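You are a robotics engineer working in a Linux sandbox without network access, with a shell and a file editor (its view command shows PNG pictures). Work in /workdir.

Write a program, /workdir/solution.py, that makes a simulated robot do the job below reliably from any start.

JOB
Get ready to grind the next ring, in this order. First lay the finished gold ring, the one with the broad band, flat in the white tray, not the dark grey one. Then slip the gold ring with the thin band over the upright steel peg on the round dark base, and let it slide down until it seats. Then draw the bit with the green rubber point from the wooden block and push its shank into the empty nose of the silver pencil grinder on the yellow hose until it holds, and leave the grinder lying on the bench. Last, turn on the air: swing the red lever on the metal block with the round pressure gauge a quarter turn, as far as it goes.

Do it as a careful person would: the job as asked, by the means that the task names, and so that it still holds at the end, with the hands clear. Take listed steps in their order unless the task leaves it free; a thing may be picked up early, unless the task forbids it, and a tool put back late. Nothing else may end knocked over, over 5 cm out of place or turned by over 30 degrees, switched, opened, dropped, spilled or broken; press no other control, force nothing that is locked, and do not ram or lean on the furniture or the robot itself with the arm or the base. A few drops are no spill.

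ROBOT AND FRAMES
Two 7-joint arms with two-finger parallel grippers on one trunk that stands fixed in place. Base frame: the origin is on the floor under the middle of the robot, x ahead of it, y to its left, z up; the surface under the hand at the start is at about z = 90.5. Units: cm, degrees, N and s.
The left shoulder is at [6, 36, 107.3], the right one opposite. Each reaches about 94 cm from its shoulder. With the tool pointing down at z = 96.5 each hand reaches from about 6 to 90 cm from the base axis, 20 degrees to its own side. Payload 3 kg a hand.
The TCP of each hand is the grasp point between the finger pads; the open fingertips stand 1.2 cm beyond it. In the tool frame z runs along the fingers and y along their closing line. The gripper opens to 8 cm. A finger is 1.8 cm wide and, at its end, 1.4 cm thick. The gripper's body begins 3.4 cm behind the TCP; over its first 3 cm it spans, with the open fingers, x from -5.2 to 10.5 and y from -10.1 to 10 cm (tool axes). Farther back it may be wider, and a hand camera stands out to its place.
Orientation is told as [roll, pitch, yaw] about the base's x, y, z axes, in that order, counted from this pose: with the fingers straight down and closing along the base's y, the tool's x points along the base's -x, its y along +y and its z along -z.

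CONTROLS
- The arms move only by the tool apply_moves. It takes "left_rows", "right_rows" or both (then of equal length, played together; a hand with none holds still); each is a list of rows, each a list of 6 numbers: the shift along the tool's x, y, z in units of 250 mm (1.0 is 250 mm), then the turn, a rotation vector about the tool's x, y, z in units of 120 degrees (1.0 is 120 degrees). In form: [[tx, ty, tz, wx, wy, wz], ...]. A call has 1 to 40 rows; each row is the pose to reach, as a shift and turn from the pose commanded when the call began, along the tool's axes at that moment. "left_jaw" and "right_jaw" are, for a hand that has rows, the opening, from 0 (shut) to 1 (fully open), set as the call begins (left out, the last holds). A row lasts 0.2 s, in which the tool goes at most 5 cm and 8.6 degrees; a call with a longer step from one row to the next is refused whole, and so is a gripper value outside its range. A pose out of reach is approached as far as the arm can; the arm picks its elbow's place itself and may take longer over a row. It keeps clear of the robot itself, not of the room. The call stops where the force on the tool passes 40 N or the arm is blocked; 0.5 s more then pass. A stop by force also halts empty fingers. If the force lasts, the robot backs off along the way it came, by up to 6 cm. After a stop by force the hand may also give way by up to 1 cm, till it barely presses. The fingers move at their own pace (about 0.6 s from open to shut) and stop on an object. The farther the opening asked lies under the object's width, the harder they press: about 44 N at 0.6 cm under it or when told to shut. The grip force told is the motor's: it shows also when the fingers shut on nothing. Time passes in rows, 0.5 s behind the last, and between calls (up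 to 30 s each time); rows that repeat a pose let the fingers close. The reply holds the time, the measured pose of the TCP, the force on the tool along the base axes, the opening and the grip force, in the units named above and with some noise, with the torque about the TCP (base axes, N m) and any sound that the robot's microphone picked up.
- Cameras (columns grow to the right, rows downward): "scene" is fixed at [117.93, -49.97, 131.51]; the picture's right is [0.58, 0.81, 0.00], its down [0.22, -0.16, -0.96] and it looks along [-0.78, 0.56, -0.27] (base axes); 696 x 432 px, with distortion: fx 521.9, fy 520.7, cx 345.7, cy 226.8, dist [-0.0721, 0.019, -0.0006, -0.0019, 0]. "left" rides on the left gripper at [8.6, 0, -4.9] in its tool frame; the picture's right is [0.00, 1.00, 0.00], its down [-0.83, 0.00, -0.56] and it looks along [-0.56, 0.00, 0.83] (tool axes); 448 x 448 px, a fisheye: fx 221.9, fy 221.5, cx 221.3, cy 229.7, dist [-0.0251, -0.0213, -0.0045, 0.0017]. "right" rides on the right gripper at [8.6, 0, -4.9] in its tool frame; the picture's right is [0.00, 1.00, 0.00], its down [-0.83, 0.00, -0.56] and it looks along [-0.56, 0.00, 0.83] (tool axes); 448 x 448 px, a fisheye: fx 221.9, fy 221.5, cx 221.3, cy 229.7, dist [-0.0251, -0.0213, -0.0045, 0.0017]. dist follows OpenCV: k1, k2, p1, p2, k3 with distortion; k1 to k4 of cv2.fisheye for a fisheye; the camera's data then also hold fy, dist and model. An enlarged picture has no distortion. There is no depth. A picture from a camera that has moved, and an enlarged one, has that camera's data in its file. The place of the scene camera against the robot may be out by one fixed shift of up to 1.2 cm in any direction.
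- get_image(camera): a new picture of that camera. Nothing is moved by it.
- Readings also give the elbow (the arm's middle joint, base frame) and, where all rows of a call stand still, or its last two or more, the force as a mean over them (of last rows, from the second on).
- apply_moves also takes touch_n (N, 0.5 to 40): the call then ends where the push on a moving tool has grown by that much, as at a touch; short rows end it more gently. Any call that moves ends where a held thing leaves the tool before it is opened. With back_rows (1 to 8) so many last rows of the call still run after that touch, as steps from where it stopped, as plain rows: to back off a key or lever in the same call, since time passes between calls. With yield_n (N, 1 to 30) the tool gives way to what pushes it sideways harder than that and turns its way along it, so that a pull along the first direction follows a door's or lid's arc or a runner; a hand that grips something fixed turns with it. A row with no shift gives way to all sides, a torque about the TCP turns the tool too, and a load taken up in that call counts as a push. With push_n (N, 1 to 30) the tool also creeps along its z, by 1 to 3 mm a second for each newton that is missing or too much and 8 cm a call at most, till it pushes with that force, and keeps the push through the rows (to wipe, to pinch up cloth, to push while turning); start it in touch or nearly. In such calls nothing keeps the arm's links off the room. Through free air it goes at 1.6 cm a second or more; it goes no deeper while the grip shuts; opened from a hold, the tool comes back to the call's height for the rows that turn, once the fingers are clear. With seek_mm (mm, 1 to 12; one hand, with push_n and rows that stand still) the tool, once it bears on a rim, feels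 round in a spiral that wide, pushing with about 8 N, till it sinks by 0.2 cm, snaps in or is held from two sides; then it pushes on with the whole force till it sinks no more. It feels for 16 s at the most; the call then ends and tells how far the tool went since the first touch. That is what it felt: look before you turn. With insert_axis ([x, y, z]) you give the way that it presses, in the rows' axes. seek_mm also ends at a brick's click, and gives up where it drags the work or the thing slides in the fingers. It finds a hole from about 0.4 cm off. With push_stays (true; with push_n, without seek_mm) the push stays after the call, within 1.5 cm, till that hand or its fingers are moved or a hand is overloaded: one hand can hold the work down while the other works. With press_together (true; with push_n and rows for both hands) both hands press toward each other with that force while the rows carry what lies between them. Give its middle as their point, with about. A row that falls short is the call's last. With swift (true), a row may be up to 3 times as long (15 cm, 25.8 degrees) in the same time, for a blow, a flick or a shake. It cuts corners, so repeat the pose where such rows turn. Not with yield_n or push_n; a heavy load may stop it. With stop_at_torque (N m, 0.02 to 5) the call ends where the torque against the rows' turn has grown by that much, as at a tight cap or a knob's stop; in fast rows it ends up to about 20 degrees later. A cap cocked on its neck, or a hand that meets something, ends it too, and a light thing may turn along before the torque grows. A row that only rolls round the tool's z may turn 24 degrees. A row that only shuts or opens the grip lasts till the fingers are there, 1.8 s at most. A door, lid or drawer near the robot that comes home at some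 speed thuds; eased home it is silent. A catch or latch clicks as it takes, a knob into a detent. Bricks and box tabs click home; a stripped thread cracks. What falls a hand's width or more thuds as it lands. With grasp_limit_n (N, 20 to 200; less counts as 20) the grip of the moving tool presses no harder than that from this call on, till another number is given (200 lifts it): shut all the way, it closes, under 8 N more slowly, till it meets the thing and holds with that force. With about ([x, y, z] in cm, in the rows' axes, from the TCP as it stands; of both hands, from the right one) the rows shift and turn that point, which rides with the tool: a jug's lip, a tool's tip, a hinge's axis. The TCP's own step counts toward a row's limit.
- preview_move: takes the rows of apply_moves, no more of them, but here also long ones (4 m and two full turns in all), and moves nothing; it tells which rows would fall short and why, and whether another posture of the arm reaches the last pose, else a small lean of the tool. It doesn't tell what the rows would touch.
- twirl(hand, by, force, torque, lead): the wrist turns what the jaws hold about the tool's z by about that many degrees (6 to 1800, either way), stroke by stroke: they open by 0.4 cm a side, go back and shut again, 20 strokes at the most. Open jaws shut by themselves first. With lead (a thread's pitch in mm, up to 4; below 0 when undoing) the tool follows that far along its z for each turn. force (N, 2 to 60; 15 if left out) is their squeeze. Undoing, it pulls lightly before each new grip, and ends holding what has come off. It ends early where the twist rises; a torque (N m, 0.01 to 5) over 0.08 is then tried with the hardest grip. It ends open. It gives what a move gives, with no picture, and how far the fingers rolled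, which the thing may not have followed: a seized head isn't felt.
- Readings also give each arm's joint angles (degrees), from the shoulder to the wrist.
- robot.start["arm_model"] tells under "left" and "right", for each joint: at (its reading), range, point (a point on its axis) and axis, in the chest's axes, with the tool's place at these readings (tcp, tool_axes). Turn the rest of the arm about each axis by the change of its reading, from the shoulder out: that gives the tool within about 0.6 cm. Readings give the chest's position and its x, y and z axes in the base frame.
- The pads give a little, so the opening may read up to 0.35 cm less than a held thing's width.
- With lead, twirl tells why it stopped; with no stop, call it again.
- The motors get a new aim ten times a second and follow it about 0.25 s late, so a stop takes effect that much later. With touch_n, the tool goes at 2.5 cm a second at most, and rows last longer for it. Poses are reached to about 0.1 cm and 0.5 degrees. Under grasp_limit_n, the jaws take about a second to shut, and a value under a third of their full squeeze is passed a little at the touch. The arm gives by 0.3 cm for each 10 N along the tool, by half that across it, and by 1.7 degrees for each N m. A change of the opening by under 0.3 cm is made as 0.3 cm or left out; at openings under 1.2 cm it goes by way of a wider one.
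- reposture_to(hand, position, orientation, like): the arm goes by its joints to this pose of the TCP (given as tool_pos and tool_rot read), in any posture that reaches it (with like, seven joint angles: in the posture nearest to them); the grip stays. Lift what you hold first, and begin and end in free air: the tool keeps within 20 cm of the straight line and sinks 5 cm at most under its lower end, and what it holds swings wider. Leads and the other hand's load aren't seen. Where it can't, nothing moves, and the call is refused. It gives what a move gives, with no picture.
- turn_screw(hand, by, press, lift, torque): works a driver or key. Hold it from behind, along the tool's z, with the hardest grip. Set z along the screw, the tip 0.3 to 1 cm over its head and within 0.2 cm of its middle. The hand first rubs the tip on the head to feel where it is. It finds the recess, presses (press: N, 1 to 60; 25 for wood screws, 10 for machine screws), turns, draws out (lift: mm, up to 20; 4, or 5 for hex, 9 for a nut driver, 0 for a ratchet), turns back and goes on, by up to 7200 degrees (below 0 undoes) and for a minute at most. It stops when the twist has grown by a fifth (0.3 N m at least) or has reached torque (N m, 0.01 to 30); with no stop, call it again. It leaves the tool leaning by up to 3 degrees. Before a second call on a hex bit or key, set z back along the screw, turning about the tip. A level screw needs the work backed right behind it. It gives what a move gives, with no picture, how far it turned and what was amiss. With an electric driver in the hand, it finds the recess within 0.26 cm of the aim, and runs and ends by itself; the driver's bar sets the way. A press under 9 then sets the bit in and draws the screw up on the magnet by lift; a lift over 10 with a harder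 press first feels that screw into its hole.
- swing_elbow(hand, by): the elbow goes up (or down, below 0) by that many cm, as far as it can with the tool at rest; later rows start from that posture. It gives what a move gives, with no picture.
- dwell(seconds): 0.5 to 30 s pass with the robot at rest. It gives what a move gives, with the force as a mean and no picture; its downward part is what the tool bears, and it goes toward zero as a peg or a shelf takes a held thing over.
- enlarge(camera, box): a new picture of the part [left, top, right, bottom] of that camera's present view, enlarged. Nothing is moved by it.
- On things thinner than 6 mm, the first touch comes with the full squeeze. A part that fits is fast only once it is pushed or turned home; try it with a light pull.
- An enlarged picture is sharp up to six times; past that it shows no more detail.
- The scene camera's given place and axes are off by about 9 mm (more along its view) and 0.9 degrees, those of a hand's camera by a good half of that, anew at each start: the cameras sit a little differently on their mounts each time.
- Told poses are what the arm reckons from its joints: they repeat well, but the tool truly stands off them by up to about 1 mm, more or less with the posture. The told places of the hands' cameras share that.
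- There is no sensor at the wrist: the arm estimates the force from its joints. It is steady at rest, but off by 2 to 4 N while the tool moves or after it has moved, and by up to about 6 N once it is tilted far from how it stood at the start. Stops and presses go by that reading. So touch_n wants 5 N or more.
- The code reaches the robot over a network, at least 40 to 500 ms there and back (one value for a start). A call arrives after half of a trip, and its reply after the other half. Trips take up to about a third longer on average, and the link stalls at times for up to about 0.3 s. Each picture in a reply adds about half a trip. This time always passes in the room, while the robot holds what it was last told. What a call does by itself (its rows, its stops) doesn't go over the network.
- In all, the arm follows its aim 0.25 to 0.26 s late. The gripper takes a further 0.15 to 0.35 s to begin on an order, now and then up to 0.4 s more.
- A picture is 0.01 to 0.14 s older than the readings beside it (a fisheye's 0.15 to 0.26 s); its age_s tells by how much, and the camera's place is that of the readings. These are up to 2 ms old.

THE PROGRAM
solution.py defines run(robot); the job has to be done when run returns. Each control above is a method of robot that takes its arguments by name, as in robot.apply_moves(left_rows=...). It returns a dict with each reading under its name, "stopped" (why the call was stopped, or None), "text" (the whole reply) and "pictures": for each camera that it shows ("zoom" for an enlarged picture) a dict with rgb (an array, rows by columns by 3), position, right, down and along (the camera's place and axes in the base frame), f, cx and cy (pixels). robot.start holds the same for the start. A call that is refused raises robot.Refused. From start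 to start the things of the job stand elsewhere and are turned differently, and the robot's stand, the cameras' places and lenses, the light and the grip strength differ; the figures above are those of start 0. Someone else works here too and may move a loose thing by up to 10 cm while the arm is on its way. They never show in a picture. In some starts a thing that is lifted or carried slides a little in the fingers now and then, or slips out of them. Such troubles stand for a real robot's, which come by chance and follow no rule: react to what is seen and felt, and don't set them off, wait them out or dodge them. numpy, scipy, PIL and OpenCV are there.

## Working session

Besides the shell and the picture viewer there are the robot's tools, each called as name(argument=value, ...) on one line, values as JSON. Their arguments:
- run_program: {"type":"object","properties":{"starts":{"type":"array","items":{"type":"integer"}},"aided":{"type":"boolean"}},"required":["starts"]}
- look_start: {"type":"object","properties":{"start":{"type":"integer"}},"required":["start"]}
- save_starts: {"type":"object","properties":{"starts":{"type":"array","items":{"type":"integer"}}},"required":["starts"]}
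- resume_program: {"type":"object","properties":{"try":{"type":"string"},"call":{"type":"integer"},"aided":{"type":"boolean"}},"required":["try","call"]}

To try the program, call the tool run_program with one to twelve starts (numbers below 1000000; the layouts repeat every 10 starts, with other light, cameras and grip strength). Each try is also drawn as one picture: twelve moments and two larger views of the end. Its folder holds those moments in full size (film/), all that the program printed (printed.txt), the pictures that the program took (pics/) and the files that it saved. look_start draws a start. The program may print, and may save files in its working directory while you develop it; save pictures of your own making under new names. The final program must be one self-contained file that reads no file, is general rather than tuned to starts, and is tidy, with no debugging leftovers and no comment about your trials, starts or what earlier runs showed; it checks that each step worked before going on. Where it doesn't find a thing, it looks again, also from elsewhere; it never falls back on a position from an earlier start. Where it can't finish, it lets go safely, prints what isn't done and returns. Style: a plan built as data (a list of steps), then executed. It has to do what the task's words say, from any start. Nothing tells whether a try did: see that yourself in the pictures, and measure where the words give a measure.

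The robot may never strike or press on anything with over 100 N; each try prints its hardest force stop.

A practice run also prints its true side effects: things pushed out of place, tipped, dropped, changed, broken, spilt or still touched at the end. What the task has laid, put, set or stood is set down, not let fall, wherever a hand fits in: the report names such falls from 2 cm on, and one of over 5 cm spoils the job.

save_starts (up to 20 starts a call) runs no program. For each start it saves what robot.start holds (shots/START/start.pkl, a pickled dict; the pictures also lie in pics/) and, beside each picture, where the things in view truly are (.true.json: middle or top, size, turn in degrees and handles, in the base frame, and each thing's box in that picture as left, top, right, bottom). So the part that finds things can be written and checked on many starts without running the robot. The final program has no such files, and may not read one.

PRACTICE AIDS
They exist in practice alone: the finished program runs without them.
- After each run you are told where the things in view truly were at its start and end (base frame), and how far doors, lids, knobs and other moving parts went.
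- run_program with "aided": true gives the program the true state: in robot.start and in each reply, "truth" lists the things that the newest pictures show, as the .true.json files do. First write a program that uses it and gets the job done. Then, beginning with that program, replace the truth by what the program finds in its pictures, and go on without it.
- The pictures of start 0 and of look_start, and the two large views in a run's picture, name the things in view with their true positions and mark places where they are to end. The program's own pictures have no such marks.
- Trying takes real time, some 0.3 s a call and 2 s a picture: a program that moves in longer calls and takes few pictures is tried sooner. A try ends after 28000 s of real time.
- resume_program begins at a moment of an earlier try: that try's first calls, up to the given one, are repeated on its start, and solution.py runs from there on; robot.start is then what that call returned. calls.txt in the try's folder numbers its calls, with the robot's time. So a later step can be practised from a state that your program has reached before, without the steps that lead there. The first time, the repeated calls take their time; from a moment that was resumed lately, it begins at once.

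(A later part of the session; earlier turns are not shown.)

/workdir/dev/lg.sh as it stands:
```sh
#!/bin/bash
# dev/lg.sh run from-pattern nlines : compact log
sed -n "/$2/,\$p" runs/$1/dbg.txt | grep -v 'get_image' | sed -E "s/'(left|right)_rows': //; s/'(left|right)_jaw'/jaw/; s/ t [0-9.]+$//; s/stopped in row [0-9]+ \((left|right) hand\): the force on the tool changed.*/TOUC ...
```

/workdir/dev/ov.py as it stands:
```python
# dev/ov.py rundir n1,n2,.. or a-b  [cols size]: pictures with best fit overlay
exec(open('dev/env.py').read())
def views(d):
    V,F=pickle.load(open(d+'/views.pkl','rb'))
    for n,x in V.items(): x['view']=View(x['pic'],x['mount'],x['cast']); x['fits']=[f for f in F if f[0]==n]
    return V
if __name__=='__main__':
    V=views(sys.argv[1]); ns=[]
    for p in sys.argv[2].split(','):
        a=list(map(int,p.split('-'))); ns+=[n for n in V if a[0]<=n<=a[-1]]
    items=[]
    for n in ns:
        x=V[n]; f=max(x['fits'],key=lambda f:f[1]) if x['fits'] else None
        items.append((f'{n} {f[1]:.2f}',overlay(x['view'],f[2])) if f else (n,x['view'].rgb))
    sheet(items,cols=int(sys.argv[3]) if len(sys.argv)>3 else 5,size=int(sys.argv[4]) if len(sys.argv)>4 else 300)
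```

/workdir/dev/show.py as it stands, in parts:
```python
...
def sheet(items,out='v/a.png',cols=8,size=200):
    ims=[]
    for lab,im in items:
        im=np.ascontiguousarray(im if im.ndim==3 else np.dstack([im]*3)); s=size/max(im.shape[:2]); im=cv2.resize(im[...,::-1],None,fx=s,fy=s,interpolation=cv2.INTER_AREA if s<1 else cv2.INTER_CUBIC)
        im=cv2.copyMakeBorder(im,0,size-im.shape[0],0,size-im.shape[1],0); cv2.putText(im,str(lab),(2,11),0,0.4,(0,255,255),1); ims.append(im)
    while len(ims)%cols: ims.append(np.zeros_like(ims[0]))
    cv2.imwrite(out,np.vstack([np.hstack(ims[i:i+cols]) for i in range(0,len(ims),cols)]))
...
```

```bash
cd /workdir && dev/lg.sh 019_start41 DROP 40 170| grep -v 'enlarge' | tail -28; echo; grep -A14 'seek_mm' runs/019_start42/dbg.txt | cut -c1-1100 | grep -v '      T'; tail -12 runs/019_start42/dbg.txt | grep -v '     T'| cut -c1-200;  grep -B30 -m1 '!!!' runs/019_start42/dbg.txt | grep 'measure_bit\|TOUCH\|stopped in' | cut -c1-130
```

```text
!!! the left hand stopped: stopped in row 7 (left hand): the force on the tool passed its limit at 40 N (the readings are from after the stop); the commanded pose is now 
76 L {13} [39.93, 41.13, 117.21] [-0.1, 10.0, 0.1] F[1.9, -0.1, -3.9] w2.53  
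78 L {8} [39.91, 16.97, 117.15] [-0.3, 10.1, -0.4] F[1.6, 1.6, -0.4] w2.53  
80 L {7} [40.1, -4.99, 116.96] [0.2, 10.1, 0.3] F[1.3, 0.9, -2.0] w2.53  
82 L {8} [64.04, 4.99, 116.96] [0.0, -4.9, 0.0] F[1.5, -0.7, -1.9] w2.53  
84 L {9} [59.99, 33.01, 116.93] [-0.2, -5.0, -0.1] F[-0.1, -0.2, -2.3] w2.53  
    search (([85.22 50.78 94.7 ] 0))
86 L {9, jaw: 0.31} [82.34, 50.24, 103.06] [0.2, -15.2, -24.5] F[-0.9, 0.4, -1.8] w2.53  
88 L {11, jaw: 0.31} [82.3, 50.22, 103.1] [-0.1, -14.9, 45.5] F[0.2, 0.9, -0.8] w2.53  
    green_spot None
90 L {12} [44.0, 43.86, 115.97] [-0.1, 10.0, 0.2] F[1.6, -0.3, -2.4] w2.53  
92 L {7} [43.98, 19.97, 115.91] [0.3, 10.1, -0.1] F[-0.2, 0.4, -0.9] w2.53  
94 L {7} [44.09, -1.9, 116.06] [0.0, 10.1, 0.1] F[1.0, 1.7, -1.7] w2.53  
96 L {8} [67.98, 7.93, 116.0] [-0.2, -5.1, -0.2] F[-0.7, -2.2, -0.7] w2.53  
98 L {9} [63.86, 35.99, 116.11] [0.1, -5.2, 0.1] F[1.3, -2.5, -1.8] w2.53  
    search (([84.5  54.38 94.7 ] 0))
100 L {9, jaw: 0.31} [81.27, 53.58, 103.04] [0.6, -14.7, -21.8] F[2.1, -2.4, -0.8] w2.53 stopped in row 9 (left hand): the force on the tool passed its limit at 40 N (the
!!! the left hand stopped: stopped in row 9 (left hand): the force on the tool passed its limit at 40 N (the readings are from after the stop); the commanded pose is now 
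101 L {10} [48.05, 50.13, 114.27] [-0.6, 10.5, -0.1] F[1.6, -0.9, -0.6] w2.53  
103 L {8} [48.05, 25.93, 114.02] [-0.1, 10.0, 0.1] F[1.0, -1.0, -1.2] w2.53  
105 L {7} [47.98, 4.02, 114.0] [0.0, 10.0, 0.2] F[1.9, 1.3, -0.9] w2.53  
107 L {8} [72.07, 13.96, 113.94] [0.1, -4.8, -0.4] F[-0.2, 0.0, -1.9] w2.53  
109 L {9} [67.98, 42.0, 113.97] [-0.1, -4.9, 0.0] F[1.2, -0.8, -1.5] w2.53  
    search (([84.62 55.1  94.7 ] 0))
111 L {7, jaw: 0.31} [81.22, 53.8, 103.46] [0.9, -14.0, -20.6] F[1.4, -1.6, -0.7] w2.53 stopped in row 7 (left hand): the force on the tool passed its limit at 40 N (the 
!!! the left hand stopped: stopped in row 7 (left hand): the force on the tool passed its limit at 40 N (the readings are from after the stop); the commanded pose is now 
112 L {4} [79.78, 54.47, 109.2] [0.1, -14.1, -20.6] F[1.6, -0.3, -1.5] w2.53  
113 L {10} [52.01, 33.99, 112.11] [-0.2, 0.1, 0.1] F[1.9, -0.4, -1.5] w2.53  

193 L {'push_n': 20, 'seek_mm': 3, 'insert_axis': [1.0, -0.0, 0.01], 'left_rows': 3} [71.0, 0.4, 106.93] [-55.3, -3.2, -0.5] F[1.4, 0.0, 0.6] w0.5 stopped in row 3 (left hand): it sank and bears again, or is held from two sides; the commanded pose is now the measured one snap t 350.7
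   TEXT time_s: 350.7 | left_tool_pos: [71.0, 0.4, 106.93] | left_tool_rot: [-55.3, -3.2, -0.5] | left_wrist_force: [1.4, 0.0, 0.6] | left_mean force: [9.98, 0.67, -0.04] | left_wrist_torque: [-0.05, 0.15, -0.12] | left_width: 0.5 | left_gripper_force: 44.0 | left_joint angles: [-2.6, 29.7, 28.2, 92.5, 51.7, 49.5, -13.6] | left_elbow: [28.09, 33.08, 131.1] | right_tool_pos: [62.27, -0.51, 106.46] | right_tool_rot: [57.8, -0.1, 0.6] | right_wrist_force: [3.0, -0.5, -1.7] | right_mean force: [-5.97, -0.16, -2.2] | right_wrist_torque: [-0.04, 0.19, 0.52] | right_width: 1.47 | right_gripper_force: 43.9 | right_joint angles: [-43.9, 45.6, 79.0, 115.5, 17.7, 29.3, 5.5] | right_elbow: [28.7, -46.6, 128.3] | left joints allow a turn about the tool's z of: [250.0, -130.0] | the left tool went since the first touch: [-1.15, 0.39, 0.01] | chest position: [0.0, 0.03, 107.29] | chest axes: [[1.0, 0.0, 0.0], [0.0, 1.0, -0.0001], [0.0, 0.0001, 1.0]] | hea ['stopped', 'text', 'time_s', 'the left tool went since the first touch', 'chest position', 'chest axes', 'heard', 'stopped in row 3 (left hand)'
194 enlarge {'camera': 'left', 'box': [115, 168, 319, 372]}
 q0.70 q0.45 q0.50 q0.69 q0.68 q0.69 q0.52 q0.72 q0.70 q0.70 q0.46 q0.59 q0.71 q0.70 q0.71 q0.55 q0.60 q0.70 q0.70 q0.51 q0.49    measure_nose ([ 68.91  -0.3  106.26] [ 1.   -0.02  0.02])
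    bare_shank 1.34
195 L {'left_rows': 2} [71.0, 0.37, 106.92] [-55.3, -3.2, -0.5] F[1.4, 0.0, 0.2] w0.5   t 353.2
196 L {'left_rows': 3, 'left_jaw': 0.22} [71.0, 0.37, 106.93] [-55.3, -3.2, -0.5] F[0.9, -0.1, 0.7] w1.81   t 354.8
197 L {'left_rows': 4} [74.02, 0.31, 107.0] [-55.3, -3.2, -0.5] F[-0.6, 0.0, -0.5] w1.81   t 356.2
198 enlarge {'camera': 'left', 'box': [126, 106, 300, 280]}
 q0.72    measure_nose ([ 68.94  -0.28 106.22] [1.   0.   0.03])
    bare_shank 1.48
    search (([74.75 -6.5  91.42] 354))
206 R {'right_rows': 3, 'right_jaw': 0.42} [70.01, -5.96, 106.44] [0.0, 15.1, -6.1] F[0.5, -0.2, -0.8] w3.38   t 378.8
207 enlarge {'camera': 'right', 'box': [117, 104, 321, 308]}
    search (([74.75 -6.   91.42] 354))
 q0.90    measure_grinder ([75.1  -6.19 91.34] [ 0.99 -0.12  0.  ])
208 enlarge {'camera': 'right', 'box': [197, 261, 247, 311]}
209 R {'right_rows': 4} [70.8, -5.96, 109.9] [-0.1, 14.9, -6.0] F[1.3, 0.2, 0.7] w3.38   t 381.8
!!! the right hand can't reach [ 72.  -6. 112.]
210 R {'right_rows': 4} [70.78, -6.1, 110.25] [-0.2, 15.0, -6.1] F[1.6, -0.2, -0.9] w3.38   t 382.6
!!! the right hand can't reach [ 72.  -6. 116.]
211 R {'right_rows': 4} [70.74, -6.14, 110.44] [-0.2, 14.9, -6.0] F[1.3, 0.0, -1.1] w3.38   t 383.4
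!!! the right hand can't reach [ 72.  -6. 116.]
92 L {'touch_n': 5.0, 'left_rows': 17} [74.01, 10.66, 92.88] [-0.5, 0.3, 71.1] F[-1.8, -0.7, 4.1] w1.62 stopped in row 4 (left han
96 L {'touch_n': 8.0, 'left_rows': 6} [73.56, 9.46, 92.92] [-0.5, -0.2, 71.1] F[-1.6, -0.9, 2.4] w1.62 stopped in row 6 (left hand
100 L {'touch_n': 8.0, 'left_rows': 6} [73.46, 9.3, 93.21] [-0.1, -0.1, -18.8] F[-0.4, -0.2, 3.5] w4.91 stopped in row 6 (left han
104 L {'touch_n': 8.0, 'left_rows': 6} [74.0, 9.05, 93.51] [-0.1, -0.1, -18.8] F[0.5, -1.5, 0.4] w4.91 stopped in row 5 (left hand
108 L {'touch_n': 8.0, 'left_rows': 6} [73.04, 9.4, 93.09] [-0.2, -0.4, -18.9] F[-1.6, -1.4, 2.3] w4.91 stopped in row 6 (left han
```

```bash
cd /workdir && grep -h seek_mm runs/01[56]*/dbg.txt | sed 's/.*F\[/F[/; s/the commanded pose is now the measured one//' | cut -c1-160; grep -h -A3 seek_mm runs/01[56]*/dbg.txt | grep bare | tr -d '\n'; echo; grep -h "thud\|click" runs/01[5-9]*/dbg.txt | sed 's/\(.\{40\}\).*\(.\{40\}\)/\1 .. \2/' | head; python3 - <<'E'
exec(open('dev/ov.py').read().split("if __name__")[0])
A=views('runs/019_start41')
sheet([(n,A[n]['view'].rgb[40:300,60:330]) for n in (74,83,97)]+[(87,A[87]['view'].rgb)],cols=4,size=440)
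E
```

```text
F[1.0, -0.1, 0.4] w0.56 stopped in row 3 (left hand): it sank and bears again, or is held from two sides;  snap t 274.5
F[2.6, -0.8, -3.2] w0.55 stopped in row 3 (left hand): it sank and bears again, or is held from two sides;  snap t 247.3
F[3.0, 2.7, 1.4] w0.55 stopped in row 3 (left hand): it sank and bears again, or is held from two sides;  snap t 229.6
F[1.0, 0.7, 1.6] w0.58 stopped in row 3 (left hand): it sank and bears again, or is held from two sides;  snap t 263.1
F[-0.9, 0.5, 1.0] w0.53 stopped in row 3 (left hand): it sank and bears again, or is held from two sides;  snap t 228.1
F[0.1, 2.5, -0.8] w0.53 stopped in row 3 (left hand): it sank and bears again, or is held from two sides;  snap t 200.5
F[0.5, 0.4, -0.3] w0.57 stopped in row 3 (left hand): it sank and bears again, or is held from two sides;  snap t 231.1
F[-2.2, -0.1, -2.3] w0.57 stopped in row 3 (left hand): it sank and bears again, or is held from two sides;  snap t 216.2
F[0.8, 4.5, 0.2] w0.55 stopped in row 3 (left hand): it sank and bears again, or is held from two sides;  snap t 203.0
    bare_shank 1.38    bare_shank 1.36    bare_shank 1.32    bare_shank 1.34    bare_shank 1.36    bare_shank 1.30    bare_shank 1.34    bare_shank 1.32    bare_shank 1.34
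145 L {'left_rows': 4} [56.19, 13.26, 11 .. ose is now the measured one thud t 229.1
64 L {'left_rows': 3, 'left_jaw': 0.23}  .. .9, -1.0, -2.5] w1.82  thud, thud t 94.6
```

View /workdir/v/a.png

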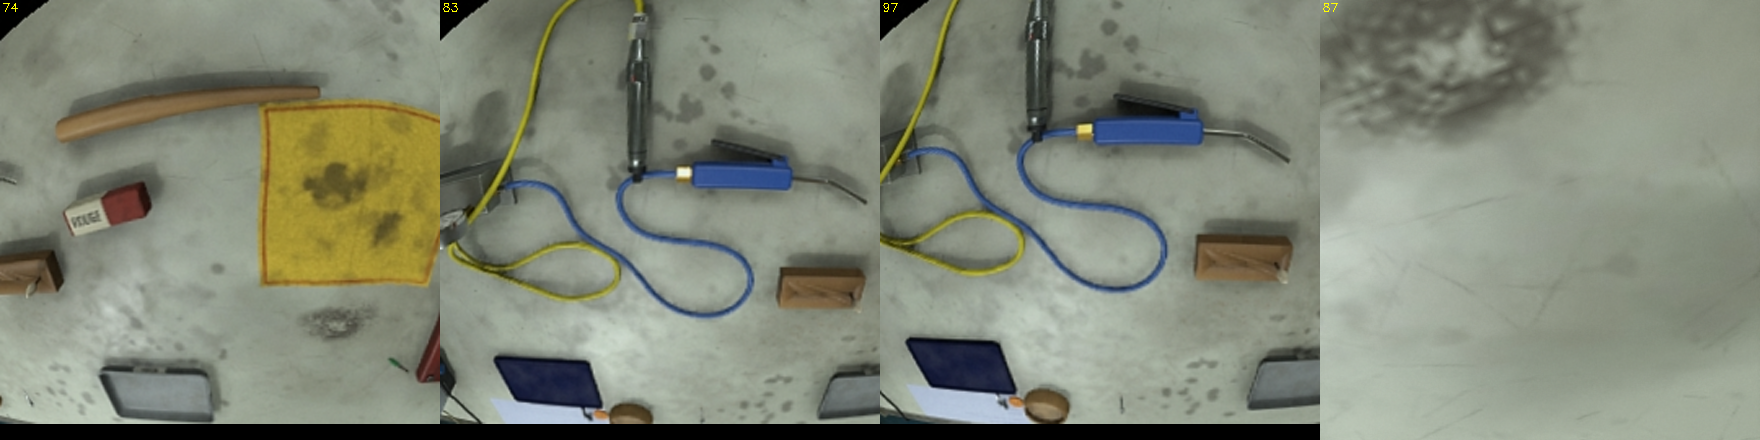

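```bash
cd /workdir && wc -l src/* && cat src/00_head.py src/10_view.py src/20_calib.py
```

```text
   23 src/00_head.py
  213 src/10_view.py
   69 src/20_calib.py
   93 src/30_fit.py
   73 src/35_shapes.py
   68 src/40_search.py
  165 src/45_measure.py
  222 src/50_hand.py
  445 src/60_job.py
   45 src/70_plan.py
 1416 total
"""Gets the bench ready for grinding: lays the broad ring in the white tray, slips the thin ring over the peg, pushes
the green bit into the pencil grinder and turns on the air. Units are cm, degrees and N, in the robot's base frame."""

import copy
from collections import namedtuple

import cv2
import numpy as np
from scipy.optimize import least_squares
from scipy.spatial.transform import Rotation

BENCH_Z = 90.5


class Setback(Exception):
    """Something didn't work out this time."""


def require(condition, otherwise):
    if not condition:
        raise Setback(otherwise)


# ---------------------------------------------------------------- geometry

UP = np.array([0.0, 0.0, 1.0])
FINGERS_DOWN = np.diag([-1.0, 1.0, -1.0])


def unit(v):
    v = np.asarray(v, float)
    return v / np.linalg.norm(v, axis=-1, keepdims=True)


def spin(axis, degrees):
    return Rotation.from_rotvec(unit(axis) * degrees, degrees=True).as_matrix()


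def facing(yaw=0.0, lean=0.0, roll=0.0):
    """Tool axes with the fingers leaning `lean` degrees towards the heading `yaw`."""
    return Rotation.from_euler("xyz", [roll, -lean, yaw], degrees=True).as_matrix() @ FINGERS_DOWN


def heading(v):
    return float(np.degrees(np.arctan2(v[1], v[0])))


def along(yaw):
    return np.array([np.cos(np.radians(yaw)), np.sin(np.radians(yaw)), 0.0])


def wrap(degrees, period=360.0):
    return (degrees + period / 2) % period - period / 2


def angle_between(a, b):
    return float(np.degrees(np.arccos(np.clip(unit(a) @ unit(b), -1, 1))))


def across(axis):
    """Two unit vectors square to `axis` and to each other."""
    a = unit(np.cross(axis, UP if abs(axis[2]) < 0.9 else [1.0, 0.0, 0.0]))
    return a, np.cross(axis, a)


def frame_of(first, second):
    """Axes whose x lies along `first` and whose y lies as near to `second` as it can."""
    third = unit(np.cross(first, second))
    return np.stack([unit(first), np.cross(third, unit(first)), third], 1)


def turn_onto(start, goal):
    """The least turn that brings one direction onto another."""
    return Rotation.align_vectors([goal], [start])[0].as_matrix()


def at_height(point, z):
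    return np.array([point[0], point[1], z], float)


def apart(a, b):
    """Distance on the bench's plan."""
    return float(np.hypot(a[0] - b[0], a[1] - b[1]))


# ---------------------------------------------------------------- pictures

class View:
    """A picture with its camera; `mount` corrects the camera's told place and axes, `cast` is the bench's tone in it."""

    def __init__(self, picture, mount=None, cast=0.0):
        self.picture, self.cast, self._slopes = picture, cast, {}
        self.rgb = picture["rgb"]
        self.focal = np.array([picture["f"], picture.get("fy", picture["f"])], float)
        self.middle = np.array([picture["cx"], picture["cy"]], float)
        self.fisheye = picture["dist"] if picture.get("model") == "fisheye" else None
        told = np.array([picture[k] for k in ("right", "down", "along")], float)
        mount = np.zeros(6) if mount is None else mount
        self.eye = np.array(picture["position"], float) + mount[:3] @ told
        self.axes = Rotation.from_rotvec(mount[3:], degrees=True).as_matrix() @ told

    def seen_from(self, place, axes):
        """The same view in the frame of a tool at this pose."""
        view = copy.copy(self)
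        view.eye, view.axes = (self.eye - place) @ axes, self.axes @ axes
        return view

    def _stretch(self, angle):
        return np.polyval([*self.fisheye[::-1], 1.0], angle * angle)

    def project(self, points):
        local = (np.asarray(points, float) - self.eye) @ self.axes.T
        if self.fisheye is None:
            return local[..., :2] / np.maximum(local[..., 2:], 1e-6) * self.focal + self.middle
        side = np.maximum(np.hypot(local[..., 0], local[..., 1]), 1e-9)
        angle = np.minimum(np.arctan2(side, local[..., 2]), 1.4)
        return local[..., :2] * (angle * self._stretch(angle) / side)[..., None] * self.focal + self.middle

    def rays(self, pixels):
        flat = (np.asarray(pixels, float) - self.middle) / self.focal
        if self.fisheye is None:
            return unit(np.concatenate([flat, np.ones_like(flat[..., :1])], -1) @ self.axes)
        bent = np.maximum(np.linalg.norm(flat, axis=-1, keepdims=True), 1e-9)
        angle = bent
        for _ in range(10):
            angle = bent / self._stretch(angle)
        return np.concatenate([flat * np.sin(angle) / bent, np.cos(angle)], -1) @ self.axes

    def on_level(self, pixels, z):
        """Where the rays through these pixels meet the level plane at height z."""
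        rays = self.rays(pixels)
        return self.eye + rays * (z - self.eye[2]) / np.minimum(rays[..., 2:], -1e-3)

    def shows(self, pixels, margin=2):
        """Whether pixels lie in the picture; in a whole fisheye, also clear of the hand's own parts."""
        u, v = pixels[..., 0], pixels[..., 1]
        rows, columns = self.rgb.shape[:2]
        inside = (u >= margin) & (u < columns - margin) & (v >= margin) & (v < rows - margin)
        if self.fisheye is not None:
            radius = np.linalg.norm((pixels - self.middle) / self.focal, axis=-1)
            inside &= (radius < 0.97) & (v < self.middle[1] + 0.2 * self.focal[1])
        return inside

    def slopes(self, colour, scale):
        """Slopes of a colour's tint and of the brightness, along rows, then columns; a clean step gives its height."""
        if (colour, scale) not in self._slopes:
            smooth = blur(np.dstack([tint(colour, tones(self.rgb) - self.cast), tones(self.rgb)[..., 2]]), scale)
            down, right = np.gradient(smooth, axis=(0, 1))
            self._slopes[colour, scale] = np.dstack([right, down]) * np.float32(2.5 * np.hypot(scale, 1))
        return self._slopes[colour, scale]

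    def sample(self, points):
        """Colours at an array of points in the room, and which of them the picture shows."""
        pixels = self.project(points).astype(np.float32)
        colours = cv2.remap(self.rgb, pixels[..., 0], pixels[..., 1], cv2.INTER_CUBIC, borderMode=cv2.BORDER_REPLICATE)
        return colours, self.shows(pixels)

    def tint(self, colour, points):
        return tint(colour, tones(self.sample(points)[0]) - self.cast)


class Plan:
    """A level grid at height z, on which pictures are laid out as if seen from straight above."""

    def __init__(self, middle, half, cell, z):
        self.cell, self.z = cell, z
        half = np.broadcast_to(half, 2)
        self.corner = np.array(middle[:2], float) - half
        self.shape = tuple(int(round(2 * h / cell)) + 1 for h in half)
        rows, columns = np.indices(self.shape)
        self.points = self.point(np.stack([columns, rows], -1))

    def point(self, pixels):
        xy = self.corner + np.asarray(pixels, float)[..., ::-1] * self.cell
        return np.concatenate([xy, np.full_like(xy[..., :1], self.z)], -1)

    def pixel(self, points):
        return ((np.asarray(points, float)[..., :2] - self.corner) / self.cell)[..., ::-1]

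    def draw(self, view):
        return view.sample(self.points)


def blur(image, sigma):
    return cv2.GaussianBlur(np.asarray(image, np.float32), (0, 0), sigma)


def disc(radius):
    size = 2 * int(round(radius)) + 1
    return cv2.getStructuringElement(cv2.MORPH_ELLIPSE, (size, size))


def shrunk(mask, radius):
    return cv2.erode(mask.astype(np.uint8), disc(radius), borderValue=0) > 0


def grown(mask, radius):
    return cv2.dilate(mask.astype(np.uint8), disc(radius)) > 0


def ramp(values, low, high):
    return np.clip((values - low) / (high - low), 0, 1)


def tones(rgb):
    """Red over green, green over blue, and brightness, all as logarithms."""
    logs = np.log(np.asarray(rgb, np.float32) + 6)
    return np.stack([logs[..., 0] - logs[..., 1], logs[..., 1] - logs[..., 2], logs.mean(-1)], -1)


def tint(name, tone):
    """How well each pixel fits a named colour, up to 1, from its tones less those of the bench."""
    red, yellow, light = np.moveaxis(np.float32(tone), -1, 0)
    if name == "gold":
        return ramp(red, 0.02, 0.17) * ramp(red, 0.6, 0.4) * ramp(yellow, 0.75, 0.5) * ramp(yellow, -0.06, 0.06)
    if name == "green":
        return ramp(red, -0.08, -0.5) * ramp(yellow, 0.0, 0.2)
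    if name == "red":
        return ramp(red, 0.15, 0.8) * ramp(yellow, 0.4, 0.2)
    if name == "yellow":
        return ramp(yellow, 0.3, 0.9) * ramp(np.abs(red), 0.4, 0.25)
    if name == "white":
        return ramp(red - yellow, 0.0, 0.05) * ramp(np.hypot(red, yellow), 0.2, 0.14) * ramp(light, -0.8, -0.45)
    if name == "warm":
        return ramp(red, 0.0, 0.15)
    if name == "brown":
        return ramp(red, 0.22, 0.4)
    if name == "cold":
        return ramp(red, -0.15, -0.5)
    if name == "grey":
        return ramp(np.hypot(red, yellow), 0.3, 0.15)
    if name == "edge":
        return ramp(np.hypot(*np.gradient(light)), 0.02, 0.1)
    return ramp(light, -0.3, -1.3) * ramp(np.hypot(red, yellow), 0.7, 0.4)


# ---------------------------------------------------------------- where a hand's camera really sits

def texture(plan, view):
    colours, shown = plan.draw(view)
    grey = tones(colours)[..., 2]
    return np.clip(blur(grey, 1.0) - blur(grey, 6.0), -0.12, 0.12), shown


def matched_marks(plan, views, reach):
    """Marks on the bench that several views share: rows of (mark, view, pixel column, pixel row)."""
    half = 14
    layers = [texture(plan, view) for view in views]
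    usable = [shrunk(shown, half + reach + 2) for _, shown in layers]
    rows, mark = [], 0
    for first, (layer, _) in enumerate(layers):
        corners = cv2.goodFeaturesToTrack(layer, 120, 0.003, 14, mask=usable[first].astype(np.uint8), blockSize=11)
        for u, v in ([] if corners is None else corners[:, 0].astype(int)):
            patch = layer[v - half:v + half + 1, u - half:u + half + 1]
            seen = [(first, np.array([u, v], float))]
            for other, (image, _) in enumerate(layers):
                wide = half + reach
                window = image[max(v - wide, 0):v + wide + 1, max(u - wide, 0):u + wide + 1]
                if other == first or not usable[other][v, u] or window.shape != (2 * wide + 1,) * 2:
                    continue
                score = cv2.matchTemplate(window, patch, cv2.TM_CCOEFF_NORMED)
                j, i = np.unravel_index(score.argmax(), score.shape)
                if score[j, i] > 0.8 and 0 < i < 2 * reach and 0 < j < 2 * reach:
                    offset = [i + peak_offset(score[j, i - 1:i + 2]), j + peak_offset(score[j - 1:j + 2, i])]
                    seen.append((other, np.array([u, v]) + offset - reach))
            if len(seen) > 2:
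                rows += [(mark, k, *views[k].project(plan.point(pixel))) for k, pixel in seen]
                mark += 1
    return np.array(rows).reshape(-1, 4)


def peak_offset(three):
    bend = three[0] - 2 * three[1] + three[2]
    return 0.5 * (three[0] - three[2]) / bend if bend < 0 else 0.0


def fit_mount(pictures, middle):
    """The camera's shift and turn on its mount, and the bench's height, that make all pictures agree."""
    guess = np.r_[np.zeros(6), BENCH_Z]
    prior, spread = guess.copy(), np.array([0.7, 0.7, 1.2, 0.6, 0.6, 0.6, 0.3])
    for reach in (24, 10, 5):
        plan = Plan(middle, 22.0, 0.1, guess[6])
        rows = matched_marks(plan, [View(p, guess[:6]) for p in pictures], reach)
        require(len(rows) >= 60, "the bench shows too few marks")
        marks, owners = rows[:, 0].astype(int), rows[:, 1].astype(int)
        counts = np.bincount(marks)

        def misses(x):
            spots = np.zeros((len(rows), 2))
            for k, picture in enumerate(pictures):
                spots[owners == k] = View(picture, x[:6]).on_level(rows[owners == k, 2:], x[6])[:, :2]
            means = np.stack([np.bincount(marks, spots[:, i]) / counts for i in (0, 1)], -1)
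            return np.r_[(spots - means[marks]).ravel() / 0.03, (x - prior) / spread]

        for scale in (10.0, 3.0, 1.0):
            guess = least_squares(misses, guess, loss="cauchy", f_scale=scale).x
    require(np.median(np.abs(misses(guess))) < 3, "the pictures of the bench don't agree")
    return guess[:6], float(guess[6])


def bench_tone(views, middle):
    plan = Plan(middle, 8.0, 0.5, BENCH_Z)
    return np.median(np.concatenate([tones(colours[shown]) for colours, shown in map(plan.draw, views)]), 0)
```

```bash
cd /workdir && cat src/50_hand.py
```

```text
# ---------------------------------------------------------------- the hands

CAMERA_AXES = np.array([[0.0, 1.0, 0.0], [-0.827, 0.0, -0.5622], [-0.5622, 0.0, 0.827]])
STILL = [[0.0] * 6] * 3
CLEAR = 11.5  # over the bench, the height of a TCP whose fingers pass over the peg
WIDTHS = {"ring": (1.75, 2.35), "bit": (0.35, 0.75), "grinder": (1.25, 1.75), "fallen thing": (0.1, 4.3)}

# What each hand covers: where it waits, the middle and half size of its part of the bench, and the places and
# leans from which its camera overlooks that part.
Beat = namedtuple("Beat", "rest middle half stations")
BEATS = {"left": Beat((52, 34, 112), (53, 21), (23, 39),
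                      [((44, 44, 116), -10), ((44, 20, 116), -10), ((44, -2, 116), -10), ((68, 8, 116), 5), ((64, 36, 116), 5)]),
         "right": Beat((42, -30, 122), (62, -14), (24, 26), [((50, -12, 116), -5), ((62, -16, 116), 8)])}
OTHER_STANDPOINTS = [(0, 0, 0), (4, 6, -2), (-4, -3, 1)]
# The (yaw, lean, roll) of the tool and the camera's distance for the pictures that show how the camera is mounted.
MOUNT_POSES = [((-70, 0, 0), 24), ((-30, -30, 0), 22), ((0, -5, 22), 25), ((0, -15, 0), 32), ((0, 12, 0), 26),
               ((0, -5, -22), 25), ((70, 0, 0), 24)]


def pinching(point, axes):
    """The TCP's place at which the lowest edge of the fingertips is on this point."""
    return point - axes @ [np.clip(-3 * axes[2, 0], -0.9, 0.9), 0, 1.2]


class Hand:
    """One arm with its gripper and camera."""

    def __init__(self, robot, side, readings):
        self.robot, self.side, self.readings, self.beat = robot, side, readings, BEATS[side]
        self.lens = robot.start["pictures"][side]
        self.eye = self.to_tool(self.lens["position"])
        self.mount, self.cast, self.bench = None, 0.0, BENCH_Z
        self.overview, self.surveys = [], 0
        self.load, self.taken_at = None, None

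    def reading(self, name):
        return np.array(self.readings[f"{self.side}_{name}"], float)

    @property
    def place(self):
        return self.reading("tool_pos")

    @property
    def axes(self):
        return Rotation.from_euler("xyz", self.reading("tool_rot"), degrees=True).as_matrix() @ FINGERS_DOWN

    @property
    def width(self):
        return float(self.reading("width"))

    def to_tool(self, points):
        return (np.asarray(points, float) - self.place) @ self.axes

    def from_tool(self, points):
        return self.place + np.asarray(points, float) @ self.axes.T

    def over(self, point, height):
        """The point at this height over the bench."""
        return at_height(point, self.bench + height)

    def rows(self, places, axes=None, stride=4.0, turn=7.5):
        """Rows along straight lines through these places, turning to `axes` on the way to the first."""
        swing = Rotation.from_matrix(np.eye(3) if axes is None else self.axes.T @ axes).as_rotvec(degrees=True)
        rows, start = [], np.zeros(6)
        for goal in (np.r_[self.to_tool(place), swing] for place in places):
            count = int(np.ceil(max(1, np.linalg.norm((goal - start)[:3]) / stride, np.linalg.norm((goal - start)[3:]) / turn)))
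            rows += (np.linspace(start, goal, count + 1)[1:] / np.repeat([25, 120], 3)).tolist()
            start = goal
        return rows

    def play(self, rows, opening=None, **options):
        options[f"{self.side}_rows"] = rows
        if opening is not None:
            options[f"{self.side}_jaw"] = opening / 8
        reply = self.robot.apply_moves(**options)
        self.readings.update(reply)
        return reply

    def move(self, place, axes=None, stride=4.0, turn=7.5, **options):
        """A straight move; returns why it stopped early, if it did."""
        rows = self.rows([place], axes, stride, turn)
        for _ in range(len(rows) // 39):
            stopped = self.play(rows[:39], **options)["stopped"]
            if stopped:
                return stopped
            rows = self.rows([place], axes, stride, turn)
        return self.play(rows[:39] + rows[:39][-1:], **options)["stopped"]

    def go(self, place, axes=None, **options):
        """A straight move that has to arrive."""
        stopped = self.move(place, axes, **options)
        require(not stopped, f"the {self.side} hand stopped: {stopped}")
        require(np.linalg.norm(self.place - place) < 0.6, f"the {self.side} hand can't reach {np.round(place)}")

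    def settle(self, place, axes=None, **options):
        for _ in range(3):
            self.go(place, axes, **options)
            if np.linalg.norm(self.place - place) < 0.05:
                break

    def feel(self, place, touch=8.0, stride=0.4):
        """Creeps towards a place; returns whether it touched something on the way."""
        return bool(self.move(place, stride=stride, touch_n=touch))

    def touch_down(self, place):
        """Comes down till it touches, which is expected about at this place."""
        if not self.feel(place + UP * 0.7):
            self.feel(place - UP * 0.9, touch=5.0, stride=0.13)

    def rise(self):
        if self.place[2] < self.bench + CLEAR - 0.3:
            self.go(self.over(self.place, CLEAR), stride=2.0)

    def travel(self, place, axes=None, **options):
        """To a place in the free air above the bench, by way of a clear height."""
        self.rise()
        if axes is not None and abs(heading(-axes[:, 0]) - heading(-self.axes[:, 0])) > 170:
            self.go(self.place, facing())
        self.go(place, axes, stride=2.5 if self.load else 4.0, **options)

    def park(self):
        if apart(self.place, self.beat.rest) > 1:
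            self.rise()
            if self.place[2] < self.beat.rest[2] + 5:
                self.go(self.place - self.axes[:, 2] * 6, stride=2.5)
            self.travel(np.array(self.beat.rest, float), facing())

    def holds(self, thing):
        return self.load == thing and WIDTHS[thing][0] < self.width < WIDTHS[thing][1]

    def take(self, thing):
        self.play(STILL, 0.0)
        self.load, self.taken_at = thing, (self.place, self.axes)
        require(self.holds(thing), f"the fingers didn't close on the {thing}")

    def pinch(self, point, axes, opening):
        """Brings the open fingers down around a point on a surface; returns whether their tips got down to it."""
        place = pinching(point, axes)
        self.travel(self.over(place, CLEAR), axes, opening=opening)
        if not self.feel(place + UP * 2.5, stride=0.5):
            self.touch_down(place)
        return self.place[2] < place[2] + 0.3

    def release(self):
        self.play(STILL, self.width + 1.3)
        self.load = None

    def set_down(self, place, axes):
        """Lowers the load, from above, till it is borne about where this pose puts it, and lets go."""
        self.travel(self.over(place, CLEAR), axes, turn=5.0)
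        self.touch_down(place)
        held = self.holds(self.load)
        self.release()
        self.rise()
        return held

    def put_back(self):
        """Leaves the hand empty, with whatever it still holds set down where it was taken."""
        if self.load and self.width > 0.1:
            self.set_down(*self.taken_at)
        self.load = None

    def take_picture(self, box=None):
        if box is None:
            picture = self.robot.get_image(camera=self.side)["pictures"][self.side]
        else:
            picture = self.robot.enlarge(camera=self.side, box=box)["pictures"]["zoom"]
        return View({**picture, "position": self.from_tool(self.eye)}, self.mount, self.cast)

    def look(self, point, radius):
        """An enlarged picture of what lies within `radius` of a point."""
        right, down, ahead = CAMERA_AXES @ self.axes.T
        whole = View({**self.lens, "position": self.from_tool(self.eye), "right": right, "down": down, "along": ahead}, self.mount)
        half = int(np.clip(whole.focal[0] * np.arctan2(radius, np.linalg.norm(point - whole.eye)), 24, 125))
        u, v = np.clip(np.round(whole.project(point)), half, len(whole.rgb) - half).astype(int).tolist()
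        return self.take_picture([u - half, v - half, u + half, v + half])

    def calibrate(self):
        """Learns how the camera sits on the hand, the bench's height and its tone, from several looks at one spot."""
        spot, pictures = self.over(np.add(self.beat.middle, (0, 0) if self.side == "left" else (-10, -2)), 0), []
        for angles, distance in MOUNT_POSES:
            axes = facing(*angles)
            ray = unit(CAMERA_AXES[2] - 0.14 * CAMERA_AXES[1])
            self.travel(spot - axes @ (self.eye + ray * distance), axes)
            pictures.append(self.take_picture([106, 85, 336, 315]).picture)
        self.mount, self.bench = fit_mount(pictures, spot)
        self.cast = bench_tone([View(picture, self.mount) for picture in pictures], spot)

    def survey(self):
        """Overlooks the hand's part of the bench, each time from other standpoints."""
        shift, views = OTHER_STANDPOINTS[self.surveys % len(OTHER_STANDPOINTS)], []
        self.surveys += 1
        for station, lean in self.beat.stations:
            self.travel(np.add(station, shift, dtype=float), facing(0, lean))
            views.append(self.take_picture())
        self.overview = views

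    def likely(self, pattern, count=1, beyond=0.0):
        """Where the last survey shows a pattern in the hand's part of the bench, stretched ahead by `beyond`."""
        stretch = np.array([beyond / 2, 0])
        return search(pattern, self.overview, self.over(self.beat.middle + stretch, 0), self.beat.half + stretch, count)

    def find(self, name, pattern, confirm, beyond=0.0):
        """What `confirm` makes of the first likely place at which it sees the thing from close by."""
        for _ in OTHER_STANDPOINTS:
            if not self.overview:
                self.survey()
            for place, yaw in self.likely(pattern, 4 if pattern is RING else 2, beyond):
                found = confirm(place, yaw)
                if found is not None:
                    return found
            self.overview = []
        raise Setback(f"the {name} can't be found")

    def spot(self, pattern, point, radius, play):
        """A close look at a point, and the pattern's place and heading within `play` of it, if it shows there."""
        view = self.look(point, radius)
        for place, yaw in search(pattern, [view], self.over(point, 0), play):
            return view, place, yaw
        return view, None, None
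```

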